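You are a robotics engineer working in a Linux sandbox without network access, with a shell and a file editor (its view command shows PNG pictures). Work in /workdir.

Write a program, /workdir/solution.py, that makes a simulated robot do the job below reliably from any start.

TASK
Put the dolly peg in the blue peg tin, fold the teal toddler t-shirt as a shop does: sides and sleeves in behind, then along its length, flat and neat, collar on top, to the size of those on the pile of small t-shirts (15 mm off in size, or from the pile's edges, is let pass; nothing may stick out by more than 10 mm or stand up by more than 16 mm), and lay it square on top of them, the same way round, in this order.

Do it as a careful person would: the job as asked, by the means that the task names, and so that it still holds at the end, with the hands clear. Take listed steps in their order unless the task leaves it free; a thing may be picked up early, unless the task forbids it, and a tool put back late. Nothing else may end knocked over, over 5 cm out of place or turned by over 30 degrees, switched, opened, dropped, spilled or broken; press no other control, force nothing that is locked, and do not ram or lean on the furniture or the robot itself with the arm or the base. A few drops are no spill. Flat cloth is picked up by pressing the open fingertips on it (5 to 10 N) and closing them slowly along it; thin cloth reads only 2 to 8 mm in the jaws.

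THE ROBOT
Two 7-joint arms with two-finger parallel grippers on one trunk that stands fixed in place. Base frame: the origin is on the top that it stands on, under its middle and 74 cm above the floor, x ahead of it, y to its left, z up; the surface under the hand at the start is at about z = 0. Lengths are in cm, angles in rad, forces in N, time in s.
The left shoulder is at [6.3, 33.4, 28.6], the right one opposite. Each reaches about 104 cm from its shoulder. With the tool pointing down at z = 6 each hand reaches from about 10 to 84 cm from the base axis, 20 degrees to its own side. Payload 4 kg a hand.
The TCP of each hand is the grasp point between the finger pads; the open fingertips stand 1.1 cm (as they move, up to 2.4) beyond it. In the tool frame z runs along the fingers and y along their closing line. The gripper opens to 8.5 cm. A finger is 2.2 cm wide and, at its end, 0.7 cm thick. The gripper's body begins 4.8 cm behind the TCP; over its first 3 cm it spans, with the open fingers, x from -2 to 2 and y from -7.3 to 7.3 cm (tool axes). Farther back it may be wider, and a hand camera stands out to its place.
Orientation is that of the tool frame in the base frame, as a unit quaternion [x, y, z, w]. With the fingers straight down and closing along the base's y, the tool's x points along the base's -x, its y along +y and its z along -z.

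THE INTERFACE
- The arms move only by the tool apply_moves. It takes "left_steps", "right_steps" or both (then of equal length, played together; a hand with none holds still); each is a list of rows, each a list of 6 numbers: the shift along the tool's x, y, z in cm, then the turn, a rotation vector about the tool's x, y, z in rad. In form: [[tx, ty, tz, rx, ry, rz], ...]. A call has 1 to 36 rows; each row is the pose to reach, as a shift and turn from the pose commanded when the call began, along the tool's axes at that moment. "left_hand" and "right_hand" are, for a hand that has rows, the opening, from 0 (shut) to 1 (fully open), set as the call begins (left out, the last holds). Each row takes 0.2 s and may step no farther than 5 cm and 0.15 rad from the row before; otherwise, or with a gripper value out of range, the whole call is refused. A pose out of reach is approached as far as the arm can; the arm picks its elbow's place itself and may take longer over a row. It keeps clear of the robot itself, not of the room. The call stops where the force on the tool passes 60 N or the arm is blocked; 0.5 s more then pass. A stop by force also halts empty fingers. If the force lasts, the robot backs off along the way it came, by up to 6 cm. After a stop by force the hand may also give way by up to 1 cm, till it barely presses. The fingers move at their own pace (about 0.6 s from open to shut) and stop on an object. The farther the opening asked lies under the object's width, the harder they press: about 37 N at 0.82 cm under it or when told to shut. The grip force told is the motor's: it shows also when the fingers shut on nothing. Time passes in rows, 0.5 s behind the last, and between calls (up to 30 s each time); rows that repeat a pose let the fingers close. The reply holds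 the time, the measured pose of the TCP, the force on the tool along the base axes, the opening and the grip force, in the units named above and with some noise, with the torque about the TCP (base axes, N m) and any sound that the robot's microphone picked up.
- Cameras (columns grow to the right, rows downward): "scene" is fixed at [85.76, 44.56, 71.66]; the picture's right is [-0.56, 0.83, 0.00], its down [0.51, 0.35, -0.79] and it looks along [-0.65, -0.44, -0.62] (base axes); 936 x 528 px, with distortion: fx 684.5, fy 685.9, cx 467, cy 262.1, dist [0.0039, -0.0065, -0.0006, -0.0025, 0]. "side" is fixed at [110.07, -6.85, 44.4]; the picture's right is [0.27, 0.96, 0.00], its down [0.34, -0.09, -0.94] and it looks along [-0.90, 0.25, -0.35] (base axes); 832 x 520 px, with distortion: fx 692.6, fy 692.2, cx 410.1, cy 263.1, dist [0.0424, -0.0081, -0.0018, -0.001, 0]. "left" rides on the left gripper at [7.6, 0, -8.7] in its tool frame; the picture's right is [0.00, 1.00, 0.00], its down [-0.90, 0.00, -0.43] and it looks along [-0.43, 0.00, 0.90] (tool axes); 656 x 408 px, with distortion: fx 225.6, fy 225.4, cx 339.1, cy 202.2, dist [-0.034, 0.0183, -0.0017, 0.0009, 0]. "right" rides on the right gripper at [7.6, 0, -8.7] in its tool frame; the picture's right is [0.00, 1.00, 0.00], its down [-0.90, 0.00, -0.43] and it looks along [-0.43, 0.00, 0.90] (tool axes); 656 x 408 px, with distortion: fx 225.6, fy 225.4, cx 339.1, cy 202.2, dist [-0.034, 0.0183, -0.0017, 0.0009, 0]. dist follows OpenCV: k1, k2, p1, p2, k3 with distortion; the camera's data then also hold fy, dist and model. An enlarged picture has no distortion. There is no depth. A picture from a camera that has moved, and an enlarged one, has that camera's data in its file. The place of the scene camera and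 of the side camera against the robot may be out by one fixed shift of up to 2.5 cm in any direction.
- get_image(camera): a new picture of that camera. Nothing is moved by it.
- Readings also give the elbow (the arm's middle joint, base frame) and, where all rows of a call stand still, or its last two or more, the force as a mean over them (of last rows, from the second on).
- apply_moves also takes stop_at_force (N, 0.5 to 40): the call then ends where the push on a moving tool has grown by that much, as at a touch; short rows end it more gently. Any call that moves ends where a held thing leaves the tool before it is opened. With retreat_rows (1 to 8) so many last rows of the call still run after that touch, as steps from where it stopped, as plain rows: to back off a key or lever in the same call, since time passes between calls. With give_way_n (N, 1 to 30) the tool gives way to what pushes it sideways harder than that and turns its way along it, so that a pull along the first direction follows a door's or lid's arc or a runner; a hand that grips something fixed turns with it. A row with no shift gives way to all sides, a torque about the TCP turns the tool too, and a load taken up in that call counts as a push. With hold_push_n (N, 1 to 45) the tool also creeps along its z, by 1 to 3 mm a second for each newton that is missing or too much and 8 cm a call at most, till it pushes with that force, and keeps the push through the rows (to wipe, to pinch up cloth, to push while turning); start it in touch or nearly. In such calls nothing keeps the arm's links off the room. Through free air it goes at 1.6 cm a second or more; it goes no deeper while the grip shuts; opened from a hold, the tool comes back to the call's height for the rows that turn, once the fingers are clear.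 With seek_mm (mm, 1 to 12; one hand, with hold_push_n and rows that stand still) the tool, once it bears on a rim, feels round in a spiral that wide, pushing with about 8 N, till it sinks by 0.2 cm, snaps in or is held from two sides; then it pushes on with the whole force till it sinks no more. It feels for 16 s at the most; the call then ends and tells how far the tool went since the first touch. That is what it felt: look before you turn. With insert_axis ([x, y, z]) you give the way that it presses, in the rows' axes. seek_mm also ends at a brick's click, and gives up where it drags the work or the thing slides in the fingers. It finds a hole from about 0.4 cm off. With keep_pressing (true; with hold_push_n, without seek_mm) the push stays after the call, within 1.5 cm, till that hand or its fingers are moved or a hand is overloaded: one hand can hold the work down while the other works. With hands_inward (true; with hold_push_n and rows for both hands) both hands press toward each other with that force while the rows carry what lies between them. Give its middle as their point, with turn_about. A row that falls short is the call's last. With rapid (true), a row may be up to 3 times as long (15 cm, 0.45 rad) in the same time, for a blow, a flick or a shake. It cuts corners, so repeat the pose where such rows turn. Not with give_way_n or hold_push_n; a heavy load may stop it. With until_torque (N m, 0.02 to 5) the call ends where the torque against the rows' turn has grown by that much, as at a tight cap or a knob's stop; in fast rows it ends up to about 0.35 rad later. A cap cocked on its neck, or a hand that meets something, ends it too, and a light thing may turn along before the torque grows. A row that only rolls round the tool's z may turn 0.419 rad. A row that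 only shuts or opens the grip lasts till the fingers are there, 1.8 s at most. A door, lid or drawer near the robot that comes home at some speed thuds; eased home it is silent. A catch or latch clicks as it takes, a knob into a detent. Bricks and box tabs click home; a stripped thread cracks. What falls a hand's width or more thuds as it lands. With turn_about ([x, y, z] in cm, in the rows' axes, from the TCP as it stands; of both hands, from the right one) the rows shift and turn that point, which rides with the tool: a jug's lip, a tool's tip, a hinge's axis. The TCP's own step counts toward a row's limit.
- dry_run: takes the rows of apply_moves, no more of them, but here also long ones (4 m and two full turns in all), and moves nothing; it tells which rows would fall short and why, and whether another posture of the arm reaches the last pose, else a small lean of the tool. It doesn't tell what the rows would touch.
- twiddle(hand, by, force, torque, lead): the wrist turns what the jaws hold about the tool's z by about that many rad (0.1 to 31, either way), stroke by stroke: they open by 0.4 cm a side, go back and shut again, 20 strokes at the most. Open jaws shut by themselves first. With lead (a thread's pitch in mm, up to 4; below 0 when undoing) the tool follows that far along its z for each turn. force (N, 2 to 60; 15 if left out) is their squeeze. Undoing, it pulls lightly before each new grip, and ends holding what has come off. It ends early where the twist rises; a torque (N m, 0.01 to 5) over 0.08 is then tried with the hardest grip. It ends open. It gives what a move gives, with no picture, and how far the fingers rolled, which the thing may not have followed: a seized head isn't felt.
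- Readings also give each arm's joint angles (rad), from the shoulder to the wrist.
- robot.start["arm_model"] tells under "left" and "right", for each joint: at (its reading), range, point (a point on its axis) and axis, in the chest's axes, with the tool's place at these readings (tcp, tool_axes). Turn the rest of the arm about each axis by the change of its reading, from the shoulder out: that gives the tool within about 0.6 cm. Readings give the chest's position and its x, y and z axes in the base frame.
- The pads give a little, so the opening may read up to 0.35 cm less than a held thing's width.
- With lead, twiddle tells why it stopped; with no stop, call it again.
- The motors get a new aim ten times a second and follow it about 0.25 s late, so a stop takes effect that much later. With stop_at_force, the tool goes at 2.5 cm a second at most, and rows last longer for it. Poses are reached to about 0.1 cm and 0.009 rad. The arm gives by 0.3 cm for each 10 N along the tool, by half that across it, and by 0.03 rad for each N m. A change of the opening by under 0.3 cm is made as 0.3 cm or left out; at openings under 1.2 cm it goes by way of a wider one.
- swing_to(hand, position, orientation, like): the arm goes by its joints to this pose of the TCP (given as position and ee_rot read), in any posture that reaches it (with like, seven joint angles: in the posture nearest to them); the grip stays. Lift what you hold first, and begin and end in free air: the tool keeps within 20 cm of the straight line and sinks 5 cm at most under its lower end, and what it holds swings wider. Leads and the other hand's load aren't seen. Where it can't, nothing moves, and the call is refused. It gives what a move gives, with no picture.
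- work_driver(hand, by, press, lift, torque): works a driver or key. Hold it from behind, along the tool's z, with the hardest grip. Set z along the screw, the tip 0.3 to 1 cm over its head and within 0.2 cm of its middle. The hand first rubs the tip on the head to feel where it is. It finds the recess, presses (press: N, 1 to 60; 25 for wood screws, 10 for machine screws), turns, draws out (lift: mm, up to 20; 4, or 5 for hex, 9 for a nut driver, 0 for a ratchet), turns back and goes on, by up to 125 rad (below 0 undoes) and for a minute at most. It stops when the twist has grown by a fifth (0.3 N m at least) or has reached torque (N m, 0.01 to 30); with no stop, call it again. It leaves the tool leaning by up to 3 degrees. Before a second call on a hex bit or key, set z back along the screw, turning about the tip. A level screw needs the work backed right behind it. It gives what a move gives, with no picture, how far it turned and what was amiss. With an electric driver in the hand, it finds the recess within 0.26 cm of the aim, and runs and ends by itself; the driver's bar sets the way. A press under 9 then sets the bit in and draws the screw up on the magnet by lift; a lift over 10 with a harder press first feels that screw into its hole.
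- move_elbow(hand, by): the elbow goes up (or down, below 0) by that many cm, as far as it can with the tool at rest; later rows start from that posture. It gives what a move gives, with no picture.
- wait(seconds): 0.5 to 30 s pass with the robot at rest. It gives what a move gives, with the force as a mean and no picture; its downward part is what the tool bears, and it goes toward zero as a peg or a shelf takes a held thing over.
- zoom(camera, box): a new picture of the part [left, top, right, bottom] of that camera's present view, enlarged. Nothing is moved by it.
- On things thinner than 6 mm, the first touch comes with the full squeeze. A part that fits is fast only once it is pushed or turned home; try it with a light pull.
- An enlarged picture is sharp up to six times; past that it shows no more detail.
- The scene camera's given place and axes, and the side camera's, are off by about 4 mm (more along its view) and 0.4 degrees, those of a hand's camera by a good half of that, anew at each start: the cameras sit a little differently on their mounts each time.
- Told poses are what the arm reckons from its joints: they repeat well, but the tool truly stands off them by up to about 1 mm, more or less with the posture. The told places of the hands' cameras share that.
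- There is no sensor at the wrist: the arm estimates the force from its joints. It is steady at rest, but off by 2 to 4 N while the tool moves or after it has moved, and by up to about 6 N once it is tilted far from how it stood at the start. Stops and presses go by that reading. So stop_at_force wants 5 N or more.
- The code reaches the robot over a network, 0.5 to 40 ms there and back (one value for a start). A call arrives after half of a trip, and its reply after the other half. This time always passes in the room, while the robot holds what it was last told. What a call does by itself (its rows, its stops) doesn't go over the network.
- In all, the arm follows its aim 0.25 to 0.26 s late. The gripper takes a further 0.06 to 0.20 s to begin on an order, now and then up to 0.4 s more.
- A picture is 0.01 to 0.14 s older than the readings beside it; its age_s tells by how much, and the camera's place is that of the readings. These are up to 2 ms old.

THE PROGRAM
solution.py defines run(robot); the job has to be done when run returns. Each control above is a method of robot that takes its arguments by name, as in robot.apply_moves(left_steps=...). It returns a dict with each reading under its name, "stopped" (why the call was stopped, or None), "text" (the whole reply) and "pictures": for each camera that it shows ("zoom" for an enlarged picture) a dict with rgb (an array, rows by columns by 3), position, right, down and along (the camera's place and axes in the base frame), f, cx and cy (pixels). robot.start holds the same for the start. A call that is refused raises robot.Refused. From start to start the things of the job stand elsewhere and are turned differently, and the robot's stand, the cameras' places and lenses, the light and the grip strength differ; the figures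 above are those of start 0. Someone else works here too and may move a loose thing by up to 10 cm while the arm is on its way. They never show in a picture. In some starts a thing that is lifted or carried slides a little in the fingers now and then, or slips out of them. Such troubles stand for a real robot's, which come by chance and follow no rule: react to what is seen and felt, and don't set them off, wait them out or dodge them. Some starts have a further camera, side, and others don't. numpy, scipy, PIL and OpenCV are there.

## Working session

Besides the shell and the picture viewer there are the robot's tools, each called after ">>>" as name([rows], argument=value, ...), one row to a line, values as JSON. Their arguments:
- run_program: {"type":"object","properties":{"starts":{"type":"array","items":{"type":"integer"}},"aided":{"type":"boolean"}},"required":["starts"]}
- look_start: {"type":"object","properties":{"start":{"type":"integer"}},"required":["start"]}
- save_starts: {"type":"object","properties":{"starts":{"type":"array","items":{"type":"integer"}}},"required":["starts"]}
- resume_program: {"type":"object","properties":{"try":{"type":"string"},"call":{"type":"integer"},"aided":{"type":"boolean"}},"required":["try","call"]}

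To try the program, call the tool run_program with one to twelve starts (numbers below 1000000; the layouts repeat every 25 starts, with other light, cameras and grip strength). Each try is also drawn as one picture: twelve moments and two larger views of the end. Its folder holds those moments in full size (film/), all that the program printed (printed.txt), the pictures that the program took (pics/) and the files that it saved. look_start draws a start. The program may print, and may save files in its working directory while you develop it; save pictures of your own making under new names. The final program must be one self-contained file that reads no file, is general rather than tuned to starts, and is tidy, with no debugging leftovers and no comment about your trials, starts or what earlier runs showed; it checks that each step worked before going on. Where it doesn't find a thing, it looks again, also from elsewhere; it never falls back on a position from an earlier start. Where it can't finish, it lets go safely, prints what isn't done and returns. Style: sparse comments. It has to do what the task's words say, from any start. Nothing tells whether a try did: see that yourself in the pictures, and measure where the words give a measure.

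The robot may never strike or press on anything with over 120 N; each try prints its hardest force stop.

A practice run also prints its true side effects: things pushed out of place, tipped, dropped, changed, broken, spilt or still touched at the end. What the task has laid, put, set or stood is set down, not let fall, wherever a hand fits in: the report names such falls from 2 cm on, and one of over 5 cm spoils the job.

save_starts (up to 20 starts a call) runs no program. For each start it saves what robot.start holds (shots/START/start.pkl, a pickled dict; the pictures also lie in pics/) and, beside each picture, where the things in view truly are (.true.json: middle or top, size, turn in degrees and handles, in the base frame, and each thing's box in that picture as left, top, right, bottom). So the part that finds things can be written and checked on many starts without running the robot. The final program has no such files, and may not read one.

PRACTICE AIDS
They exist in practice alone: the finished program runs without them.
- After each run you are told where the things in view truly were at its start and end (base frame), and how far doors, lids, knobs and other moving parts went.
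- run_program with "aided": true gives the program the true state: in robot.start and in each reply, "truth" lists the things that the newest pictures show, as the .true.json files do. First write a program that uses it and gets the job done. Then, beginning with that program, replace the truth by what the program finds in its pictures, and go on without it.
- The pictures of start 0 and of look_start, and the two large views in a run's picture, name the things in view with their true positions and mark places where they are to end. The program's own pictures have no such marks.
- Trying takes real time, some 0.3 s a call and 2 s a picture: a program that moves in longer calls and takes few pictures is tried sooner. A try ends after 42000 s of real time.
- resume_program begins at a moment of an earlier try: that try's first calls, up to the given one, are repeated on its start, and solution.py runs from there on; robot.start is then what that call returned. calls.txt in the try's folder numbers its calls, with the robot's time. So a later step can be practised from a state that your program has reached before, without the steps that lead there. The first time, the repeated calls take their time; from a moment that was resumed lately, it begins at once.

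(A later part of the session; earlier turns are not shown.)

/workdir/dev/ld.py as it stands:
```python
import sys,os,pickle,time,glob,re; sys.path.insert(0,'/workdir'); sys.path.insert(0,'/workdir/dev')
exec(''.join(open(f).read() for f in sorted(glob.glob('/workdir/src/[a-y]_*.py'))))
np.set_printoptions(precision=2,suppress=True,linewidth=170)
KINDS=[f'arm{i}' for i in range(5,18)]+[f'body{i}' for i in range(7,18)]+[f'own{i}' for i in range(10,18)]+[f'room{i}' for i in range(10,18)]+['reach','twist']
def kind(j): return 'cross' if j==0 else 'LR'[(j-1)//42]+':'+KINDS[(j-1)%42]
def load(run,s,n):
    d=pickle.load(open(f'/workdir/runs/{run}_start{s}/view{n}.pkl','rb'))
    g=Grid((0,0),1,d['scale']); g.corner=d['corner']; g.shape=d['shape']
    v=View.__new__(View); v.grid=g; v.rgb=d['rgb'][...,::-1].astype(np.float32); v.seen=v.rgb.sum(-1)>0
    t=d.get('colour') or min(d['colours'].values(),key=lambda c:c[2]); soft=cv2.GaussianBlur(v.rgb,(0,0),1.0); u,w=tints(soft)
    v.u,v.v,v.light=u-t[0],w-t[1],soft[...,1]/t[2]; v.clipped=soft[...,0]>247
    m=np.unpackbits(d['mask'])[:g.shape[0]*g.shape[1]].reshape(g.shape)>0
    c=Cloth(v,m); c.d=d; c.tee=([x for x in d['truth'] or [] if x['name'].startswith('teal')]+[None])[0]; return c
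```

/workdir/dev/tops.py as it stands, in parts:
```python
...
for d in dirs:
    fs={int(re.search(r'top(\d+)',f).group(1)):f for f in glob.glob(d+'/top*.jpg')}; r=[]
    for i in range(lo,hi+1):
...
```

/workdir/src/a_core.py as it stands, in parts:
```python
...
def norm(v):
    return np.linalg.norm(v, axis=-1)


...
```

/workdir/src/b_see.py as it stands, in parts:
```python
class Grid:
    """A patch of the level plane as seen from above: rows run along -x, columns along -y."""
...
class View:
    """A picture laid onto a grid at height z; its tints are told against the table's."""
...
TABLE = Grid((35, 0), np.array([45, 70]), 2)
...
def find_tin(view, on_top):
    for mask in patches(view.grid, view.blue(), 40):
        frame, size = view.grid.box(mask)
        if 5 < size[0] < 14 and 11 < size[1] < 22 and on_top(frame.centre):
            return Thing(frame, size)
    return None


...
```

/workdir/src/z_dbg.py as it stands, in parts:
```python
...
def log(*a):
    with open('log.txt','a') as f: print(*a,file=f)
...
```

View /workdir/v/s.jpg

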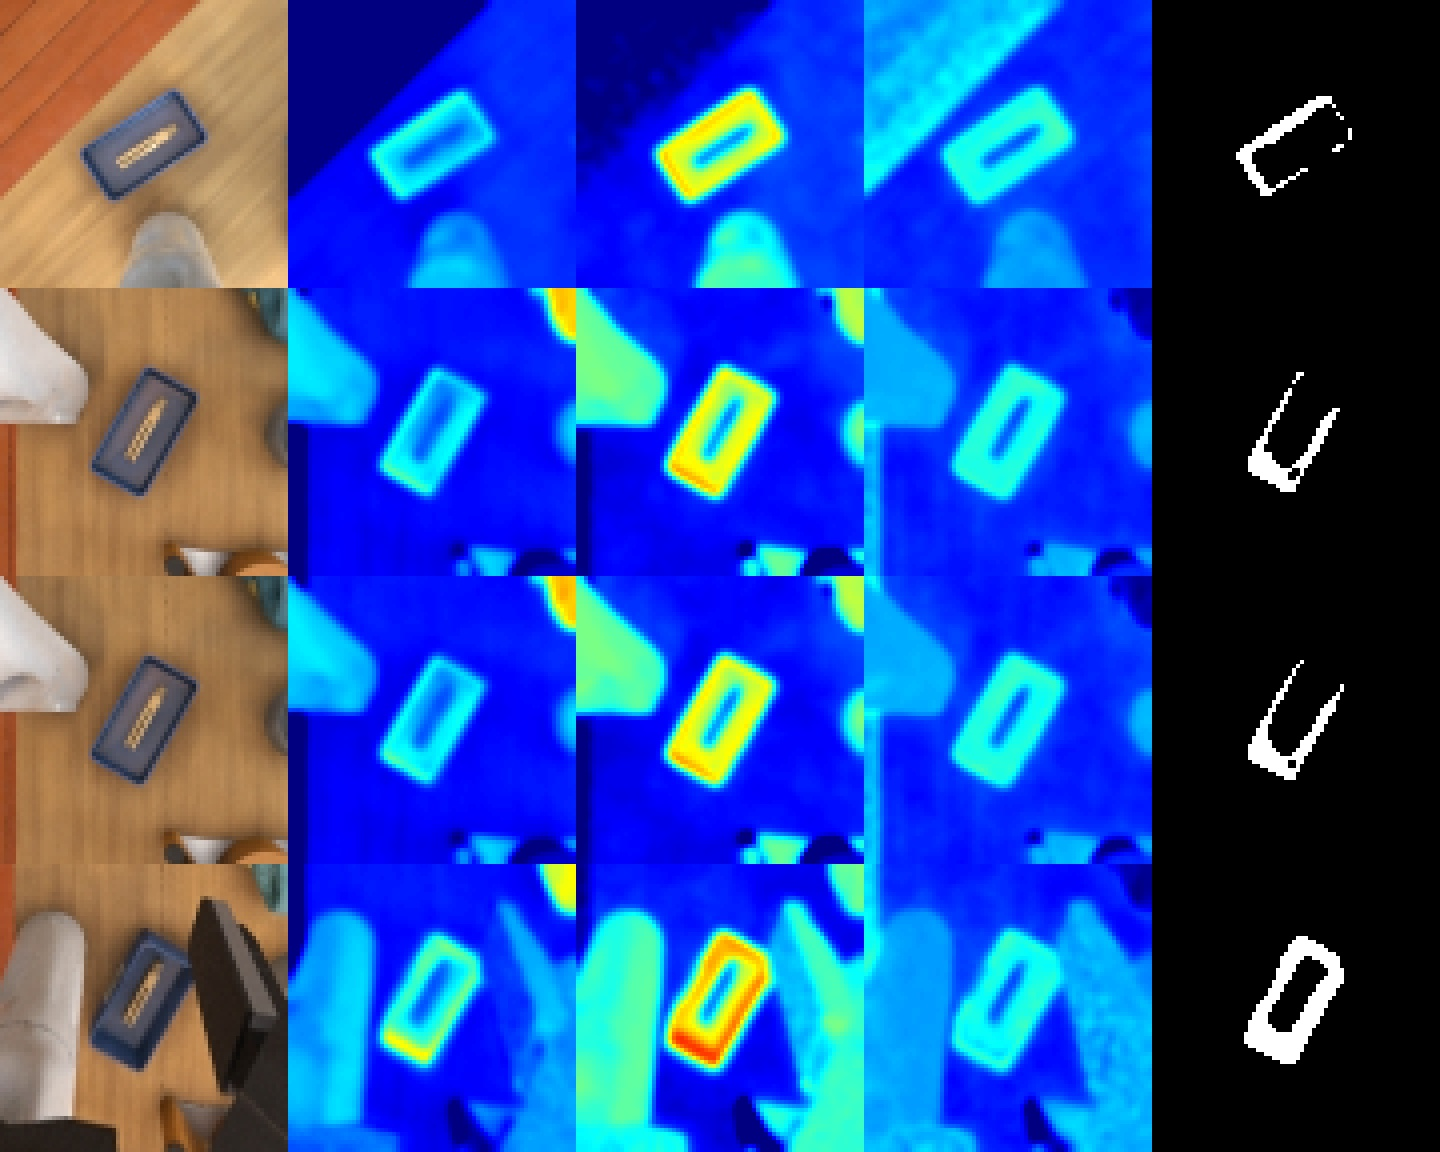

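```bash
cd /workdir; cat > /tmp/t.py <<'E'
exec(open('/workdir/dev/ld.py').read())
import json
def pic(f):
    d={k:(np.array(v) if isinstance(v,list) else v) for k,v in json.load(open(f[:-4]+'.json')).items()}; d['rgb']=cv2.imread(f)[...,::-1].copy(); return d
old=View.blue
def new(self): return self.seen & (self.u > 0.08) & (self.v - self.u > 0.2) & (self.v>0.4)
for d in sorted(glob.glob('/workdir/runs/03[05]_start*')+glob.glob('/workdir/runs/027_start*')):
    try: cols=pickle.load(open(d+'/view1.pkl','rb'))['colours']
    except: continue
    t=re.search(r'true \[(.*?)\] ([-\d.]+)',open(d+'/log.txt').read()); c=np.array(eval(t.group(1)))[:2]
    out=[];cam=None
    for f in sorted(glob.glob(d+'/pics/*.png'))[:16]:
        k=f.split('_')[-1][:-4]
        if k in('scene','side') or '000_' in f: continue
        if k!='zoom': cam=k
        p=pic(f)
        if norm(p['position'][:2]-c)>30 or (k=='zoom' and norm(p['position'][:2]-c)>4): continue
        v=View(p,Grid(c,18,8) if k=='zoom' else TABLE,3.2,cols[cam]); r=[]
        for fn in (old,new):
            View.blue=fn; t=find_tin(v,lambda p:True); r.append('--' if t is None else f'{norm(t.frame.centre-c):.1f}:{t.size[0]:.1f}x{t.size[1]:.1f}')
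        out.append(k[0]+' '+'>'.join(r))
    print(d[-12:],' | '.join(out[:6]))
E
python3 /tmp/t.py
```

```text
027_start402 r 0.5:8.7x14.8>0.6:9.4x15.4 | l 2.8:8.1x11.4>2.8:8.6x12.0 | r 0.3:7.9x14.8>0.2:8.6x15.5 | z 0.3:8.1x15.0>0.3:8.3x15.2 | r 0.3:8.4x15.1>0.3:9.0x15.8 | r 0.6:8.2x16.0>0.6:8.9x16.6
027_start409 r 0.4:8.5x14.8>0.4:9.2x15.5 | l 0.3:8.0x15.7>0.3:8.7x16.4 | r 0.3:7.8x14.7>0.3:8.6x15.4 | z 0.3:8.0x14.9>0.3:8.2x15.2 | r 0.4:8.8x14.9>0.5:9.1x15.5 | r 0.3:8.9x15.1>0.4:9.5x15.7
027_start412 r 0.4:9.2x15.0>0.5:9.7x15.7 | r 0.6:7.7x14.8>0.6:8.5x15.7 | z 0.4:8.2x15.2>0.4:8.3x15.5 | r 0.7:8.1x15.5>0.7:9.0x16.2 | r 0.7:9.2x15.7>0.5:9.9x16.4 | r 0.5:7.9x14.6>0.5:8.5x15.5
027_start418 r 0.3:8.8x15.3>0.5:9.4x15.7 | l 0.7:9.0x15.0>1.1:9.3x15.8 | r 0.1:7.9x14.8>0.1:8.8x15.7 | z 0.1:8.2x15.2>0.2:8.4x15.4 | r 1.0:8.8x13.6>0.9:9.4x14.8 | r -->--
027_start422 r 0.4:8.3x14.8>0.1:9.0x15.5 | l 0.1:8.0x15.7>0.2:8.5x16.5 | r 0.4:7.5x14.5>0.4:8.5x15.5 | z 0.4:8.1x15.1>0.3:8.3x15.3 | r 0.4:7.5x14.5>0.4:8.5x15.5 | r -->--
027_start424 r 0.2:8.8x15.1>0.2:9.4x15.7 | r 0.5:7.8x14.9>0.5:8.6x15.7 | z 0.5:8.1x15.1>0.5:8.3x15.3 | r 0.6:8.0x15.4>0.6:8.7x16.1 | r -->-- | r 0.6:8.0x14.7>0.5:8.7x15.5
027_start427 r 0.1:8.7x14.9>0.2:9.5x15.6 | l -->2.6:8.7x11.6 | r 0.3:7.8x14.7>0.3:8.7x15.7 | z 0.2:8.1x15.1>0.2:8.3x15.4 | r 0.3:8.4x15.0>0.3:9.1x15.8 | r 0.5:8.4x16.2>0.5:8.9x16.8
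027_start434 r 0.4:8.6x14.8>0.4:9.2x15.5 | r 0.4:8.0x15.4>0.4:8.7x16.0 | r 0.2:7.9x14.7>0.3:8.7x15.6 | z 0.3:8.1x15.0>0.3:8.3x15.2 | r 0.4:8.9x15.0>0.5:9.2x15.5 | r 0.5:9.1x15.2>0.6:9.7x15.8
027_start437 r 0.6:8.6x14.7>0.6:9.2x15.5 | r 0.2:7.8x14.7>0.3:8.6x15.6 | z 0.4:8.0x15.0>0.4:8.3x15.3 | r 0.3:7.9x14.8>0.5:8.5x15.9 | r 0.4:8.8x15.0>0.4:9.4x15.7 | r 0.1:7.9x14.4>0.2:8.5x15.5
027_start443 r 0.3:9.0x15.0>0.4:9.6x15.8 | l 0.5:9.2x14.8>0.7:9.9x15.7 | r 0.1:7.9x14.6>0.2:8.6x15.6 | z 0.3:8.1x15.1>0.3:8.3x15.3 | r 0.7:8.8x14.6>0.7:9.3x15.6 | r -->--
027_start447 r 0.1:8.0x14.5>0.2:9.0x15.0 | r 0.7:8.0x15.0>0.7:8.5x16.0 | r 0.1:8.0x14.5>0.2:8.6x15.6 | z 0.1:8.1x15.1>0.0:8.3x15.3 | r 0.3:7.8x15.0>0.2:8.6x15.8 | r -->--
027_start449 r 0.2:8.6x15.0>0.3:9.2x15.8 | r 0.1:7.9x14.8>0.1:8.6x15.6 | z 0.0:8.1x15.1>0.0:8.3x15.3 | r 0.1:7.9x15.4>0.2:8.5x16.1 | r -->-- | r 0.2:8.0x14.5>0.2:8.7x15.2
030_start450 l 0.5:8.1x14.8>0.4:8.9x15.7 | l 0.4:8.1x14.5>0.5:9.0x15.5 | l 0.4:7.9x14.8>0.3:8.7x15.7 | z 0.3:8.1x15.2>0.3:8.3x15.4 | r 0.3:8.7x14.9>0.2:9.4x15.9 | l 4.9:7.2x11.6>--
030_start451 l 1.1:7.7x14.8>1.1:8.5x15.6 | l 1.2:8.8x14.8>1.2:9.5x15.5 | l 0.9:7.7x14.7>0.9:8.6x15.4 | z 0.8:8.1x15.1>0.8:8.3x15.4 | l 0.9:8.5x14.7>0.9:9.3x15.5 | l 0.4:8.9x15.1>0.5:9.6x15.8
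030_start452 r 0.1:8.6x14.7>0.2:9.2x15.5 | r 0.7:8.0x15.5>0.7:8.6x16.3 | r 0.2:7.9x14.7>0.2:8.6x15.4 | z 0.1:8.1x15.0>0.1:8.2x15.2 | r 0.3:8.2x14.9>0.3:8.9x15.5 | r 0.8:8.1x15.8>0.8:8.7x16.5
030_start453 l 0.4:7.8x15.1>0.4:8.5x15.8 | l 0.2:8.1x14.5>0.1:9.0x15.4 | l 0.3:7.7x14.5>0.2:8.6x15.4 | z 0.1:8.0x14.9>0.1:8.2x15.1 | r 0.1:8.4x14.5>0.4:9.1x15.8 | l -->--
030_start454 l 0.4:7.8x14.9>0.3:8.6x15.7 | r 0.3:9.3x14.9>0.3:9.9x15.5 | l 0.3:7.6x14.6>0.3:8.5x15.4 | z 0.2:8.0x15.0>0.2:8.2x15.2 | l 0.5:9.0x14.7>0.5:9.6x15.4 | l 1.0:9.8x14.7>1.0:10.3x15.3
030_start455 r 0.5:8.6x14.8>0.6:9.2x15.5 | l 0.5:7.7x14.7>0.4:8.6x15.5 | r 0.7:7.8x14.8>0.6:8.6x15.5 | z 0.5:8.0x15.0>0.5:8.2x15.2 | r 0.5:8.2x14.8>0.4:8.9x15.5 | r 0.6:8.6x14.7>0.6:9.2x15.4
030_start456 l 0.6:7.6x14.6>0.6:8.3x15.3 | l 0.5:8.3x15.0>0.7:9.0x16.1 | l 0.6:7.6x14.6>0.6:8.3x15.3 | z 0.4:8.0x15.1>0.4:8.3x15.3 | l 0.6:7.9x15.0>0.6:8.6x15.7 | l 3.4:6.5x12.2>2.9:7.6x13.9
030_start457 l 0.1:7.7x14.9>0.2:8.5x15.6 | l 0.3:7.6x14.3>0.3:8.4x15.3 | l 0.1:7.6x14.6>0.1:8.4x15.3 | z 0.3:7.9x14.9>0.3:8.1x15.1 | r 0.5:8.4x15.1>0.3:9.1x16.0 | l 1.1:8.0x15.5>1.2:8.8x16.2
030_start460 l 1.0:7.9x15.3>1.0:8.6x16.1 | r 0.5:7.9x14.6>0.5:8.6x15.3 | l 0.3:7.6x14.6>0.4:8.5x15.4 | z 0.4:8.0x15.0>0.4:8.2x15.2 | r 0.2:8.5x14.7>0.1:9.1x15.6 | r 0.3:8.6x14.6>0.3:9.3x15.3
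030_start461 r 0.4:8.3x14.9>0.4:9.0x15.7 | l 0.3:8.2x14.7>0.2:8.9x15.5 | r 0.5:7.9x15.0>0.5:8.8x15.6 | z 0.4:8.1x15.2>0.4:8.4x15.4 | r 0.5:8.1x15.0>0.4:8.9x15.6 | r 0.4:8.6x15.1>0.3:9.2x15.4
030_start467 l 0.7:7.9x15.3>0.7:8.7x16.1 | r 0.4:8.6x15.6>0.3:9.3x16.2 | r 0.4:7.7x14.8>0.3:8.5x15.5 | l 0.5:7.7x14.7>0.6:8.5x15.3 | z 0.4:8.0x15.0>0.4:8.2x15.3 | r 0.3:8.1x15.2>0.3:8.8x15.9
030_start470 l 0.4:7.5x14.0>0.4:8.5x15.0 | r 0.4:8.5x14.5>0.4:9.5x15.0 | l 0.4:7.5x14.0>0.4:8.5x15.0 | z 0.1:7.9x15.0>0.1:8.2x15.2 | l 0.5:8.5x14.0>0.4:9.0x15.0 | l 0.4:8.5x14.5>0.4:9.1x15.8
035_start475 l 0.7:8.2x14.8>0.6:8.9x15.5 | l 0.4:8.2x14.7>0.4:9.0x15.4 | l 0.5:7.9x14.8>0.5:8.6x15.5 | z 0.3:8.1x15.1>0.3:8.3x15.3 | r 0.2:8.6x15.1>0.1:9.4x15.9 | l 5.4:6.5x11.2>5.1:7.5x11.8
035_start476 l 0.2:8.0x14.8>0.1:8.7x15.6 | l 0.5:9.0x14.8>0.5:9.7x15.5 | l 0.1:7.8x14.9>0.2:8.6x15.6 | z 0.3:8.1x15.1>0.3:8.3x15.3 | l 0.4:8.8x14.8>0.4:9.5x15.5 | l 0.4:9.0x15.1>0.5:9.6x15.9
035_start478 l 0.3:7.8x15.1>0.3:8.6x15.8 | l 0.3:7.9x14.6>0.2:8.8x15.4 | l 0.3:7.7x14.7>0.3:8.5x15.5 | z 0.1:8.0x15.0>0.1:8.3x15.3 | r 0.7:8.2x15.3>0.6:8.9x16.0 | l -->4.9:7.0x12.0
035_start479 l 0.5:7.7x15.0>0.4:8.6x15.8 | l 0.9:9.0x14.7>0.9:9.8x15.5 | l 0.4:7.7x14.8>0.4:8.5x15.5 | z 0.5:8.1x15.2>0.5:8.3x15.5 | l 0.8:8.9x14.7>0.8:9.6x15.5 | l 0.9:10.0x15.2>1.2:10.5x15.8
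035_start480 r 0.3:9.1x15.0>0.3:9.8x15.8 | l 0.1:7.8x14.7>0.1:8.7x15.5 | r 0.4:8.0x15.0>0.4:8.7x15.7 | z 0.2:8.2x15.2>0.2:8.4x15.4 | r 0.2:8.6x15.1>0.1:9.2x15.8 | r 0.2:9.1x15.3>0.2:9.7x15.8
035_start482 l 0.2:7.9x15.1>0.3:8.7x15.8 | l 0.3:7.6x14.1>0.0:8.5x15.3 | l 0.1:7.7x14.6>0.2:8.5x15.4 | z 0.2:8.0x15.0>0.2:8.2x15.2 | r 0.3:8.5x14.6>0.4:9.3x15.8 | l 0.6:8.5x15.7>0.7:9.2x16.3
035_start485 l 0.3:7.8x15.4>0.4:8.7x15.9 | l 0.3:7.6x14.3>0.3:8.3x15.0 | l 0.3:7.6x14.3>0.4:8.3x15.3 | z 0.1:8.0x15.0>0.1:8.2x15.2 | r 0.2:8.3x14.6>0.2:9.0x15.3 | r 0.4:8.3x13.9>0.4:9.0x14.6
035_start486 r 0.6:8.6x15.1>0.6:9.3x15.8 | l 0.4:8.4x14.9>0.4:9.0x15.7 | r 0.4:8.1x15.1>0.4:8.8x15.8 | z 0.4:8.2x15.3>0.4:8.4x15.5 | r 0.5:8.4x15.2>0.5:9.1x15.9 | r 0.5:9.3x15.3>0.6:9.9x15.9
035_start491 l 0.1:8.2x15.3>0.2:8.9x16.0 | l 0.1:8.0x14.6>0.1:8.8x15.6 | l 0.1:7.8x14.7>0.0:8.5x15.4 | z 0.1:8.1x15.1>0.1:8.3x15.3 | r 0.3:8.3x14.9>0.3:9.0x15.7 | l 0.3:7.9x15.7>0.3:8.6x16.4
035_start492 l 0.4:7.9x15.3>0.4:8.6x16.0 | r 0.5:8.3x15.3>0.5:8.9x16.0 | r 0.3:7.6x14.6>0.3:8.4x15.4 | l 0.2:7.7x14.7>0.2:8.6x15.5 | z 0.1:8.1x15.1>0.1:8.3x15.4 | r 0.2:7.8x14.8>0.3:8.6x15.5
035_start495 l 0.2:7.5x14.0>0.4:8.0x15.0 | l 0.4:8.5x14.5>0.1:9.0x15.0 | l 0.2:7.5x14.5>0.4:8.0x15.0 | z 0.3:7.9x14.9>0.3:8.1x15.1 | l 0.4:8.5x14.5>0.1:9.0x15.0 | l 0.4:8.5x15.0>0.6:9.0x15.5
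035_start497 r 0.4:8.0x14.5>0.4:8.8x15.2 | r 0.7:7.5x15.0>0.7:8.5x16.0 | r 0.2:7.5x14.5>0.2:8.5x15.0 | z 0.3:7.9x14.8>0.3:8.2x15.1 | r 0.2:7.5x14.5>0.2:8.5x15.5 | r -->4.5:6.5x12.4
```

```bash
cd /workdir; python3 - <<'E'
import pickle
d=pickle.load(open('shots/0/start.pkl','rb'))
for k in ('left','right'): print(d['arm_model'][k]['range'])
E
for s in 476 480 491 492; do echo == $s; grep -B14 -A8 "carry False" runs/035_start$s/log.txt | grep -E "joints|pinch|carry|plan|CANNOT|swing|GO CUT|out of reach" | cut -c1-260 | head -12; done
```

```text
[[-3.05433, 3.05433], [-2.19911, 2.19911], [-3.05433, 3.05433], [0.03491, 2.53073], [-3.05433, 3.05433], [-2.04204, 2.04204], [-3.05433, 3.05433]]
[[-3.05433, 3.05433], [-2.19911, 2.19911], [-3.05433, 3.05433], [0.03491, 2.53073], [-3.05433, 3.05433], [-2.04204, 2.04204], [-3.05433, 3.05433]]
== 476
   plan side 31 routes cost 3.5 best: total 3 own 0 later 2 cpu 95
   plan side 36 routes cost 4.1 best: total 3 own 0 later 2 cpu 104
[ 2475r 564.6s]  pinch True {'left': [47.13, 9.2, 0.05, 0.99, 0.0, 0.0], 'right': [32.75, -12.96, 0.05, 4.13, 0.0, 0.0]}  | l [47.1, 9.2, 2.7] w0.27 g22.7 F[1.0, 1.1, -0.2] | r [32.6, -12.8, 2.6] w0.27 g22.4 F[-1.7, -1.0, 5.5]
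        joints [[-0.072, 1.089, -1.07, 1.726, 1.103, 1.056, 0.747], [0.637, 0.595, -0.003, 2.231, -0.009, 0.316, 0.36]]
[ 2606r 576.2s]    GO CUT  | l [51.3, 11.4, 6.4] w0.27 g22.5 F[2.7, 2.3, 1.3] | r [28.8, -0.0, 10.0] w0.27 g22.6 F[-1.7, -2.8, 0.1]
        left hand out of reach, approached as far as the arm can: row 9 (row 9: joint 3, 7 at its end (1 is at the shoulder); short by 0.3 cm and 0.017 rad)
[ 2618r 577.2s]    GO CUT  | l [51.4, 11.5, 6.4] w0.27 g23.3 F[1.6, -0.9, 0.9] | r [28.8, -0.2, 9.8] w0.27 g22.7 F[-0.5, -1.9, -1.4]
        left hand out of reach, approached as far as the arm can: row 2 (row 2: joint 3, 7 at its end (1 is at the shoulder); short by 0.4 cm and 0.035 rad)
[ 2618r 577.2s]  carry False {'left': [50.08, 13.47, 1.4, 0.82, 0.37, -0.6], 'right': [24.98, 6.12, 1.4, 3.96, 0.38, -0.54]}  | l [51.4, 11.5, 6.4] w0.27 g23.3 F[1.6, -0.9, 0.9] | r [28.8, -0.2, 9.8] w0.27 g22.7 F[-0.5, -1.9, -1.4]
        left hand out of reach, approached as far as the arm can: row 2 (row 2: joint 3, 7 at its end (1 is at the shoulder); short by 0.4 cm and 0.035 rad)
== 480
   plan cuffs 36 routes cost 1.0 best: total 0 own 0 later 0 cpu 36
[  866r 229.2s]  pinch True {'right': [42.32, 4.9, 0.05, 6.47, -0.0, -0.0], 'left': [18.69, 17.54, 0.05, 4.58, 0.02, 0.22]}  | l [18.7, 17.0, 2.8] w0.33 g8.8 F[1.2, -0.6, 9.8] | r [42.5, 4.9, 2.8] w0.37 g11.3 F[1.9, -2.9, 8.7]
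        joints [[1.182, 0.56, 0.129, 2.477, 0.204, 0.298, -2.705], [0.696, 0.848, -0.18, 1.555, 0.201, 0.757, 2.363]]
[  988r 238.1s]    GO CUT  | l [53.2, 4.3, 7.5] w0.33 g7.8 F[-0.5, -1.5, 0.1] | r [33.1, -13.7, 5.7] w0.3 g9.3 F[0.6, -0.1, 0.0]
        left hand out of reach, approached as far as the arm can: row 1 (row 1: joint 1 at its end (1 is at the shoulder); short by 2.8 cm and 0.0 rad)
[ 1001r 238.8s]    GO CUT  | l [53.3, 4.3, 7.5] w0.33 g8.1 F[-1.0, -1.0, 0.8] | r [33.3, -13.7, 5.8] w0.3 g9.3 F[1.1, 0.0, 0.4]
        left hand out of reach, approached as far as the arm can: row 1 (row 1: joint 1 at its end (1 is at the shoulder); short by 2.7 cm and 0.0 rad)
[ 1001r 238.8s]  carry False {'right': [35.65, -16.9, 0.9, 4.47, -0.0, 0.0], 'left': [56.9, -0.58, 0.9, 2.58, -0.0, -0.0]}  | l [53.3, 4.3, 7.5] w0.33 g8.1 F[-1.0, -1.0, 0.8] | r [33.3, -13.7, 5.8] w0.3 g9.3 F[1.1, 0.0, 0.4]
        left hand out of reach, approached as far as the arm can: row 1 (row 1: joint 1 at its end (1 is at the shoulder); short by 2.7 cm and 0.0 rad)
[ 1017r 241.5s]    GO CUT  | l [53.3, 4.5, 14.5] w3.0 g0.0 F[0.3, -0.2, -1.0] | r [33.2, -13.7, 14.8] w3.0 g0.0 F[1.1, -0.4, 0.7]
        left hand out of reach, approached as far as the arm can: row 3 (row 3: joint 1 at its end (1 is at the shoulder); short by 2.0 cm and 0.0 rad)
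   plan side 36 routes cost 10.4 best: total 10 own 0 later 6 cpu 121
== 491
   plan side 30 routes cost 11.4 best: total 9 own 1 later 6 cpu 87
   plan side 23 routes cost 9.6 best: total 9 own 0 later 5 cpu 96
[ 2212r 535.4s]  pinch True {'right': [12.14, -5.58, 0.05, 3.23, 0.01, 0.0], 'left': [37.79, -2.77, 0.05, 0.09, 0.0, -0.0]}  | l [37.9, -3.0, 2.6] w0.15 g41.3 F[0.7, -0.4, 1.4] | r [12.0, -5.5, 2.7] w0.24 g41.7 F[-1.9, 1.2, 11.1]
        joints [[0.365, 0.953, -0.806, 1.712, 0.867, 0.874, 1.496], [1.948, 0.674, 0.826, 2.423, -1.182, 0.518, -0.024]]
[ 2314r 546.1s]    GO CUT  | l [32.2, 17.4, 18.1] w0.15 g41.9 F[-0.7, -0.6, -1.2] | r [48.3, -3.2, 20.2] w0.24 g42.1 F[-1.0, -1.8, -1.3]
        right hand out of reach, approached as far as the arm can: row 5 (row 5: joint 1 at its end (1 is at the shoulder); short by 3.6 cm and 0.0 rad) / stops so far: 1
[ 2323r 546.9s]    GO CUT  | l [32.1, 17.5, 17.9] w0.15 g41.9 F[-0.7, -1.5, -0.2] | r [48.5, -3.2, 20.1] w0.24 g41.3 F[-1.5, -1.7, -1.4]
        right hand out of reach, approached as far as the arm can: row 1 (row 1: joint 1 at its end (1 is at the shoulder); short by 3.4 cm and 0.0 rad) / stops so far: 1
[ 2379r 551.2s]  carry False {'right': [58.76, 3.96, 1.4, 5.46, 0.35, 0.6], 'left': [33.47, 10.64, 1.4, 2.32, 0.35, 0.6]}  | l [32.1, 17.5, 8.4] w0.15 g41.4 F[0.1, 0.3, 0.2] | r [48.5, -3.2, 10.6] w0.24 g42.1 F[-2.5, -1.7, -1.1]
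   CANNOT right hand would fall short: row 2, 3, 4, 5, 6, 7, 8, 9, 10, 11, 12, 13, 14, 15, 16 (row 2: joint 1 at its end (1 is at the shoulder); short by 1.3 cm and 0.035 rad; another posture of the arm reaches the last pose) {'left': [46.0, 51.0, 26.0, 3.6, 0
   CANNOT right hand would fall short: row 5, 6, 7, 8, 9, 10, 11, 12, 13, 14, 15, 16 (row 5: joint 1 at its end (1 is at the shoulder); short by 0.6 cm and 0.017 rad; another posture of the arm reaches the last pose) {'left': [46.0, 51.0, 26.0, 3.6, 0.0, 0.0],
   CANNOT right hand would fall short: row 1, 2, 3, 4, 8, 9, 10, 11, 12, 13, 14, 15, 16 (row 1: joint 1 at its end (1 is at the shoulder); short by 3.8 cm and 0.105 rad; another posture of the arm reaches the last pose) {'left': [46.0, 51.0, 26.0, 3.6, 0.0, 0.
== 492
   plan open 27 routes cost 5.4 best: total 5 own 0 later 1 cpu 43
[  950r 261.4s]  pinch True {'left': [30.11, 28.57, 0.05, 0.55, -0.05, -0.03], 'right': [8.18, 15.0, 0.05, 3.69, 0.01, 0.0]}  | l [30.3, 28.4, 2.7] w0.28 g21.5 F[1.0, -1.3, 8.5] | r [8.2, 15.0, 2.6] w0.2 g21.8 F[1.9, -2.1, 3.6]
        joints [[-0.447, 0.719, -0.817, 2.449, 1.218, 0.497, 1.187], [1.571, 0.768, 0.07, 1.74, -0.07, 0.63, -0.916]]
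[ 1070r 271.4s]    GO CUT  | l [27.8, 12.3, 14.8] w0.28 g21.8 F[-1.0, 0.5, -0.3] | r [45.1, -7.2, 17.1] w0.15 g21.9 F[-0.1, -1.8, 1.3]
        right hand out of reach, approached as far as the arm can: row 4 (row 4: joint 1 at its end (1 is at the shoulder); short by 3.4 cm and 0.017 rad)
[ 1081r 272.5s]    GO CUT  | l [27.9, 12.4, 14.8] w0.28 g22.4 F[-1.3, -0.3, 0.1] | r [45.0, -7.3, 17.1] w0.15 g21.9 F[0.8, -1.4, 0.9]
        right hand out of reach, approached as far as the arm can: row 2 (row 2: joint 1 at its end (1 is at the shoulder); short by 3.5 cm and 0.017 rad)
[ 1118r 275.6s]  carry False {'left': [37.24, 22.29, 0.9, 2.38, -0.17, -0.18], 'right': [56.08, 4.69, 0.9, 5.52, -0.13, -0.15]}  | l [27.9, 12.4, 8.4] w0.28 g21.7 F[-0.4, 1.4, 2.0] | r [45.0, -7.3, 10.7] w0.15 g21.7 F[2.0, -0.9, 0.7]
   CANNOT right hand would fall short: row 6, 7, 8, 9, 10, 11, 12, 13, 14, 15, 16 (row 6: joint 1 at its end (1 is at the shoulder); short by 1.2 cm and 0.035 rad; another posture of the arm reaches the last pose) {'left': [46.0, 51.0, 26.0, 3.6, 0.0, 0.0], 'r
   CANNOT right hand would fall short: row 6, 7, 8, 9, 10, 11, 12, 13, 14, 15, 16 (row 6: joint 1 at its end (1 is at the shoulder); short by 1.2 cm and 0.035 rad; another posture of the arm reaches the last pose) {'left': [46.0, 51.0, 26.0, 3.6, 0.0, 0.0], 'r
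   CANNOT right hand would fall short: row 1, 10, 11, 12, 13, 14, 15, 16 (row 1: joint 1 at its end (1 is at the shoulder); short by 2.3 cm and 0.087 rad; another posture of the arm reaches the last pose) {'left': [46.0, 51.0, 26.0, 3.6, 0.0, 0.0], 'right': [2
   swing left [46.0, 51.0, 26.0, 3.6, 0.0, 0.0] True
```

```bash
cd /workdir; cat > dev/sheet2.py <<'E'
import sys,glob,cv2,numpy as np,re
# sheet2.py RUN width cols starts
run=sys.argv[1]; w=int(sys.argv[2]); k=int(sys.argv[3]); ims=[]
for s in sys.argv[4].split(','):
    fs=sorted(glob.glob(f'/workdir/runs/{run}_start{s}/top*.jpg'),key=lambda f:int(re.search(r'top(\d+)',f).group(1)))
    for f in fs:
        if 'heap' in f and int(re.search(r'top(\d+)',f).group(1))<3: continue
        im=cv2.resize(cv2.imread(f),(w,w),interpolation=cv2.INTER_AREA); t=s+' '+f.split('/top')[1][:-4]
        cv2.putText(im,t,(3,w-6),0,.45,(0,0,0),3); cv2.putText(im,t,(3,w-6),0,.45,(0,255,255),1); ims.append(im)
    while len(ims)%k: ims.append(ims[0]*0)
cv2.imwrite('/workdir/v/s.jpg',np.vstack([np.hstack(ims[i:i+k]) for i in range(0,len(ims),k)]),[1,88])
E
python3 dev/sheet2.py 035 220 9 476,478,479
```

```text
(no output)
```

View /workdir/v/s.jpg

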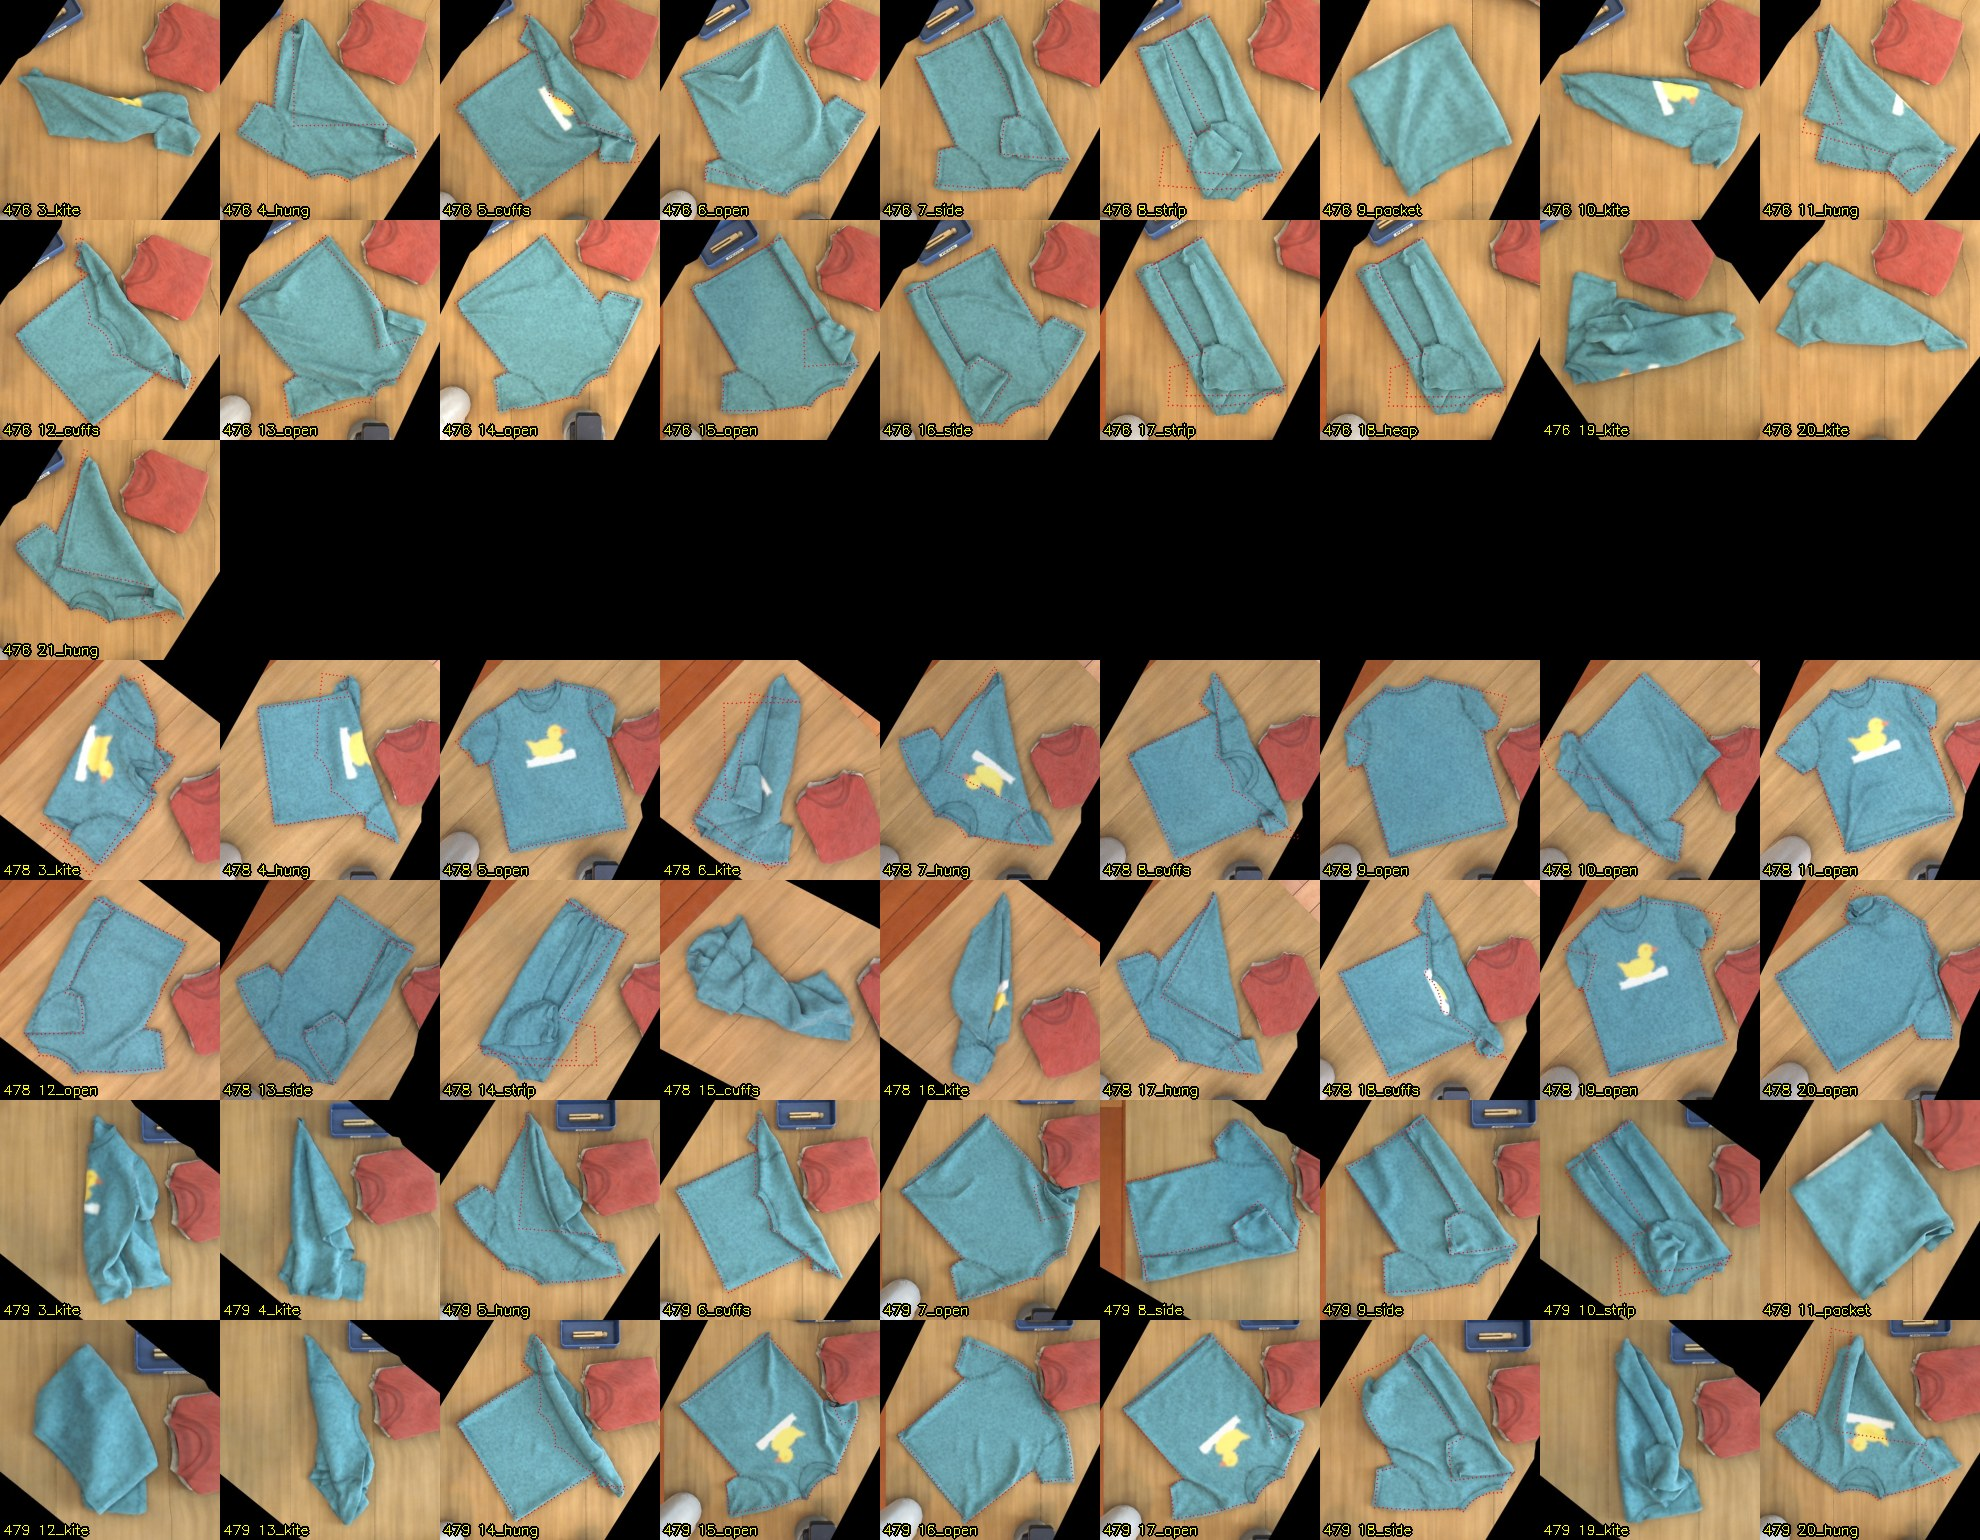

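```bash
cd /workdir; python3 dev/sheet2.py 035 200 10 480,485,491,492
```

```text
(no output)
```

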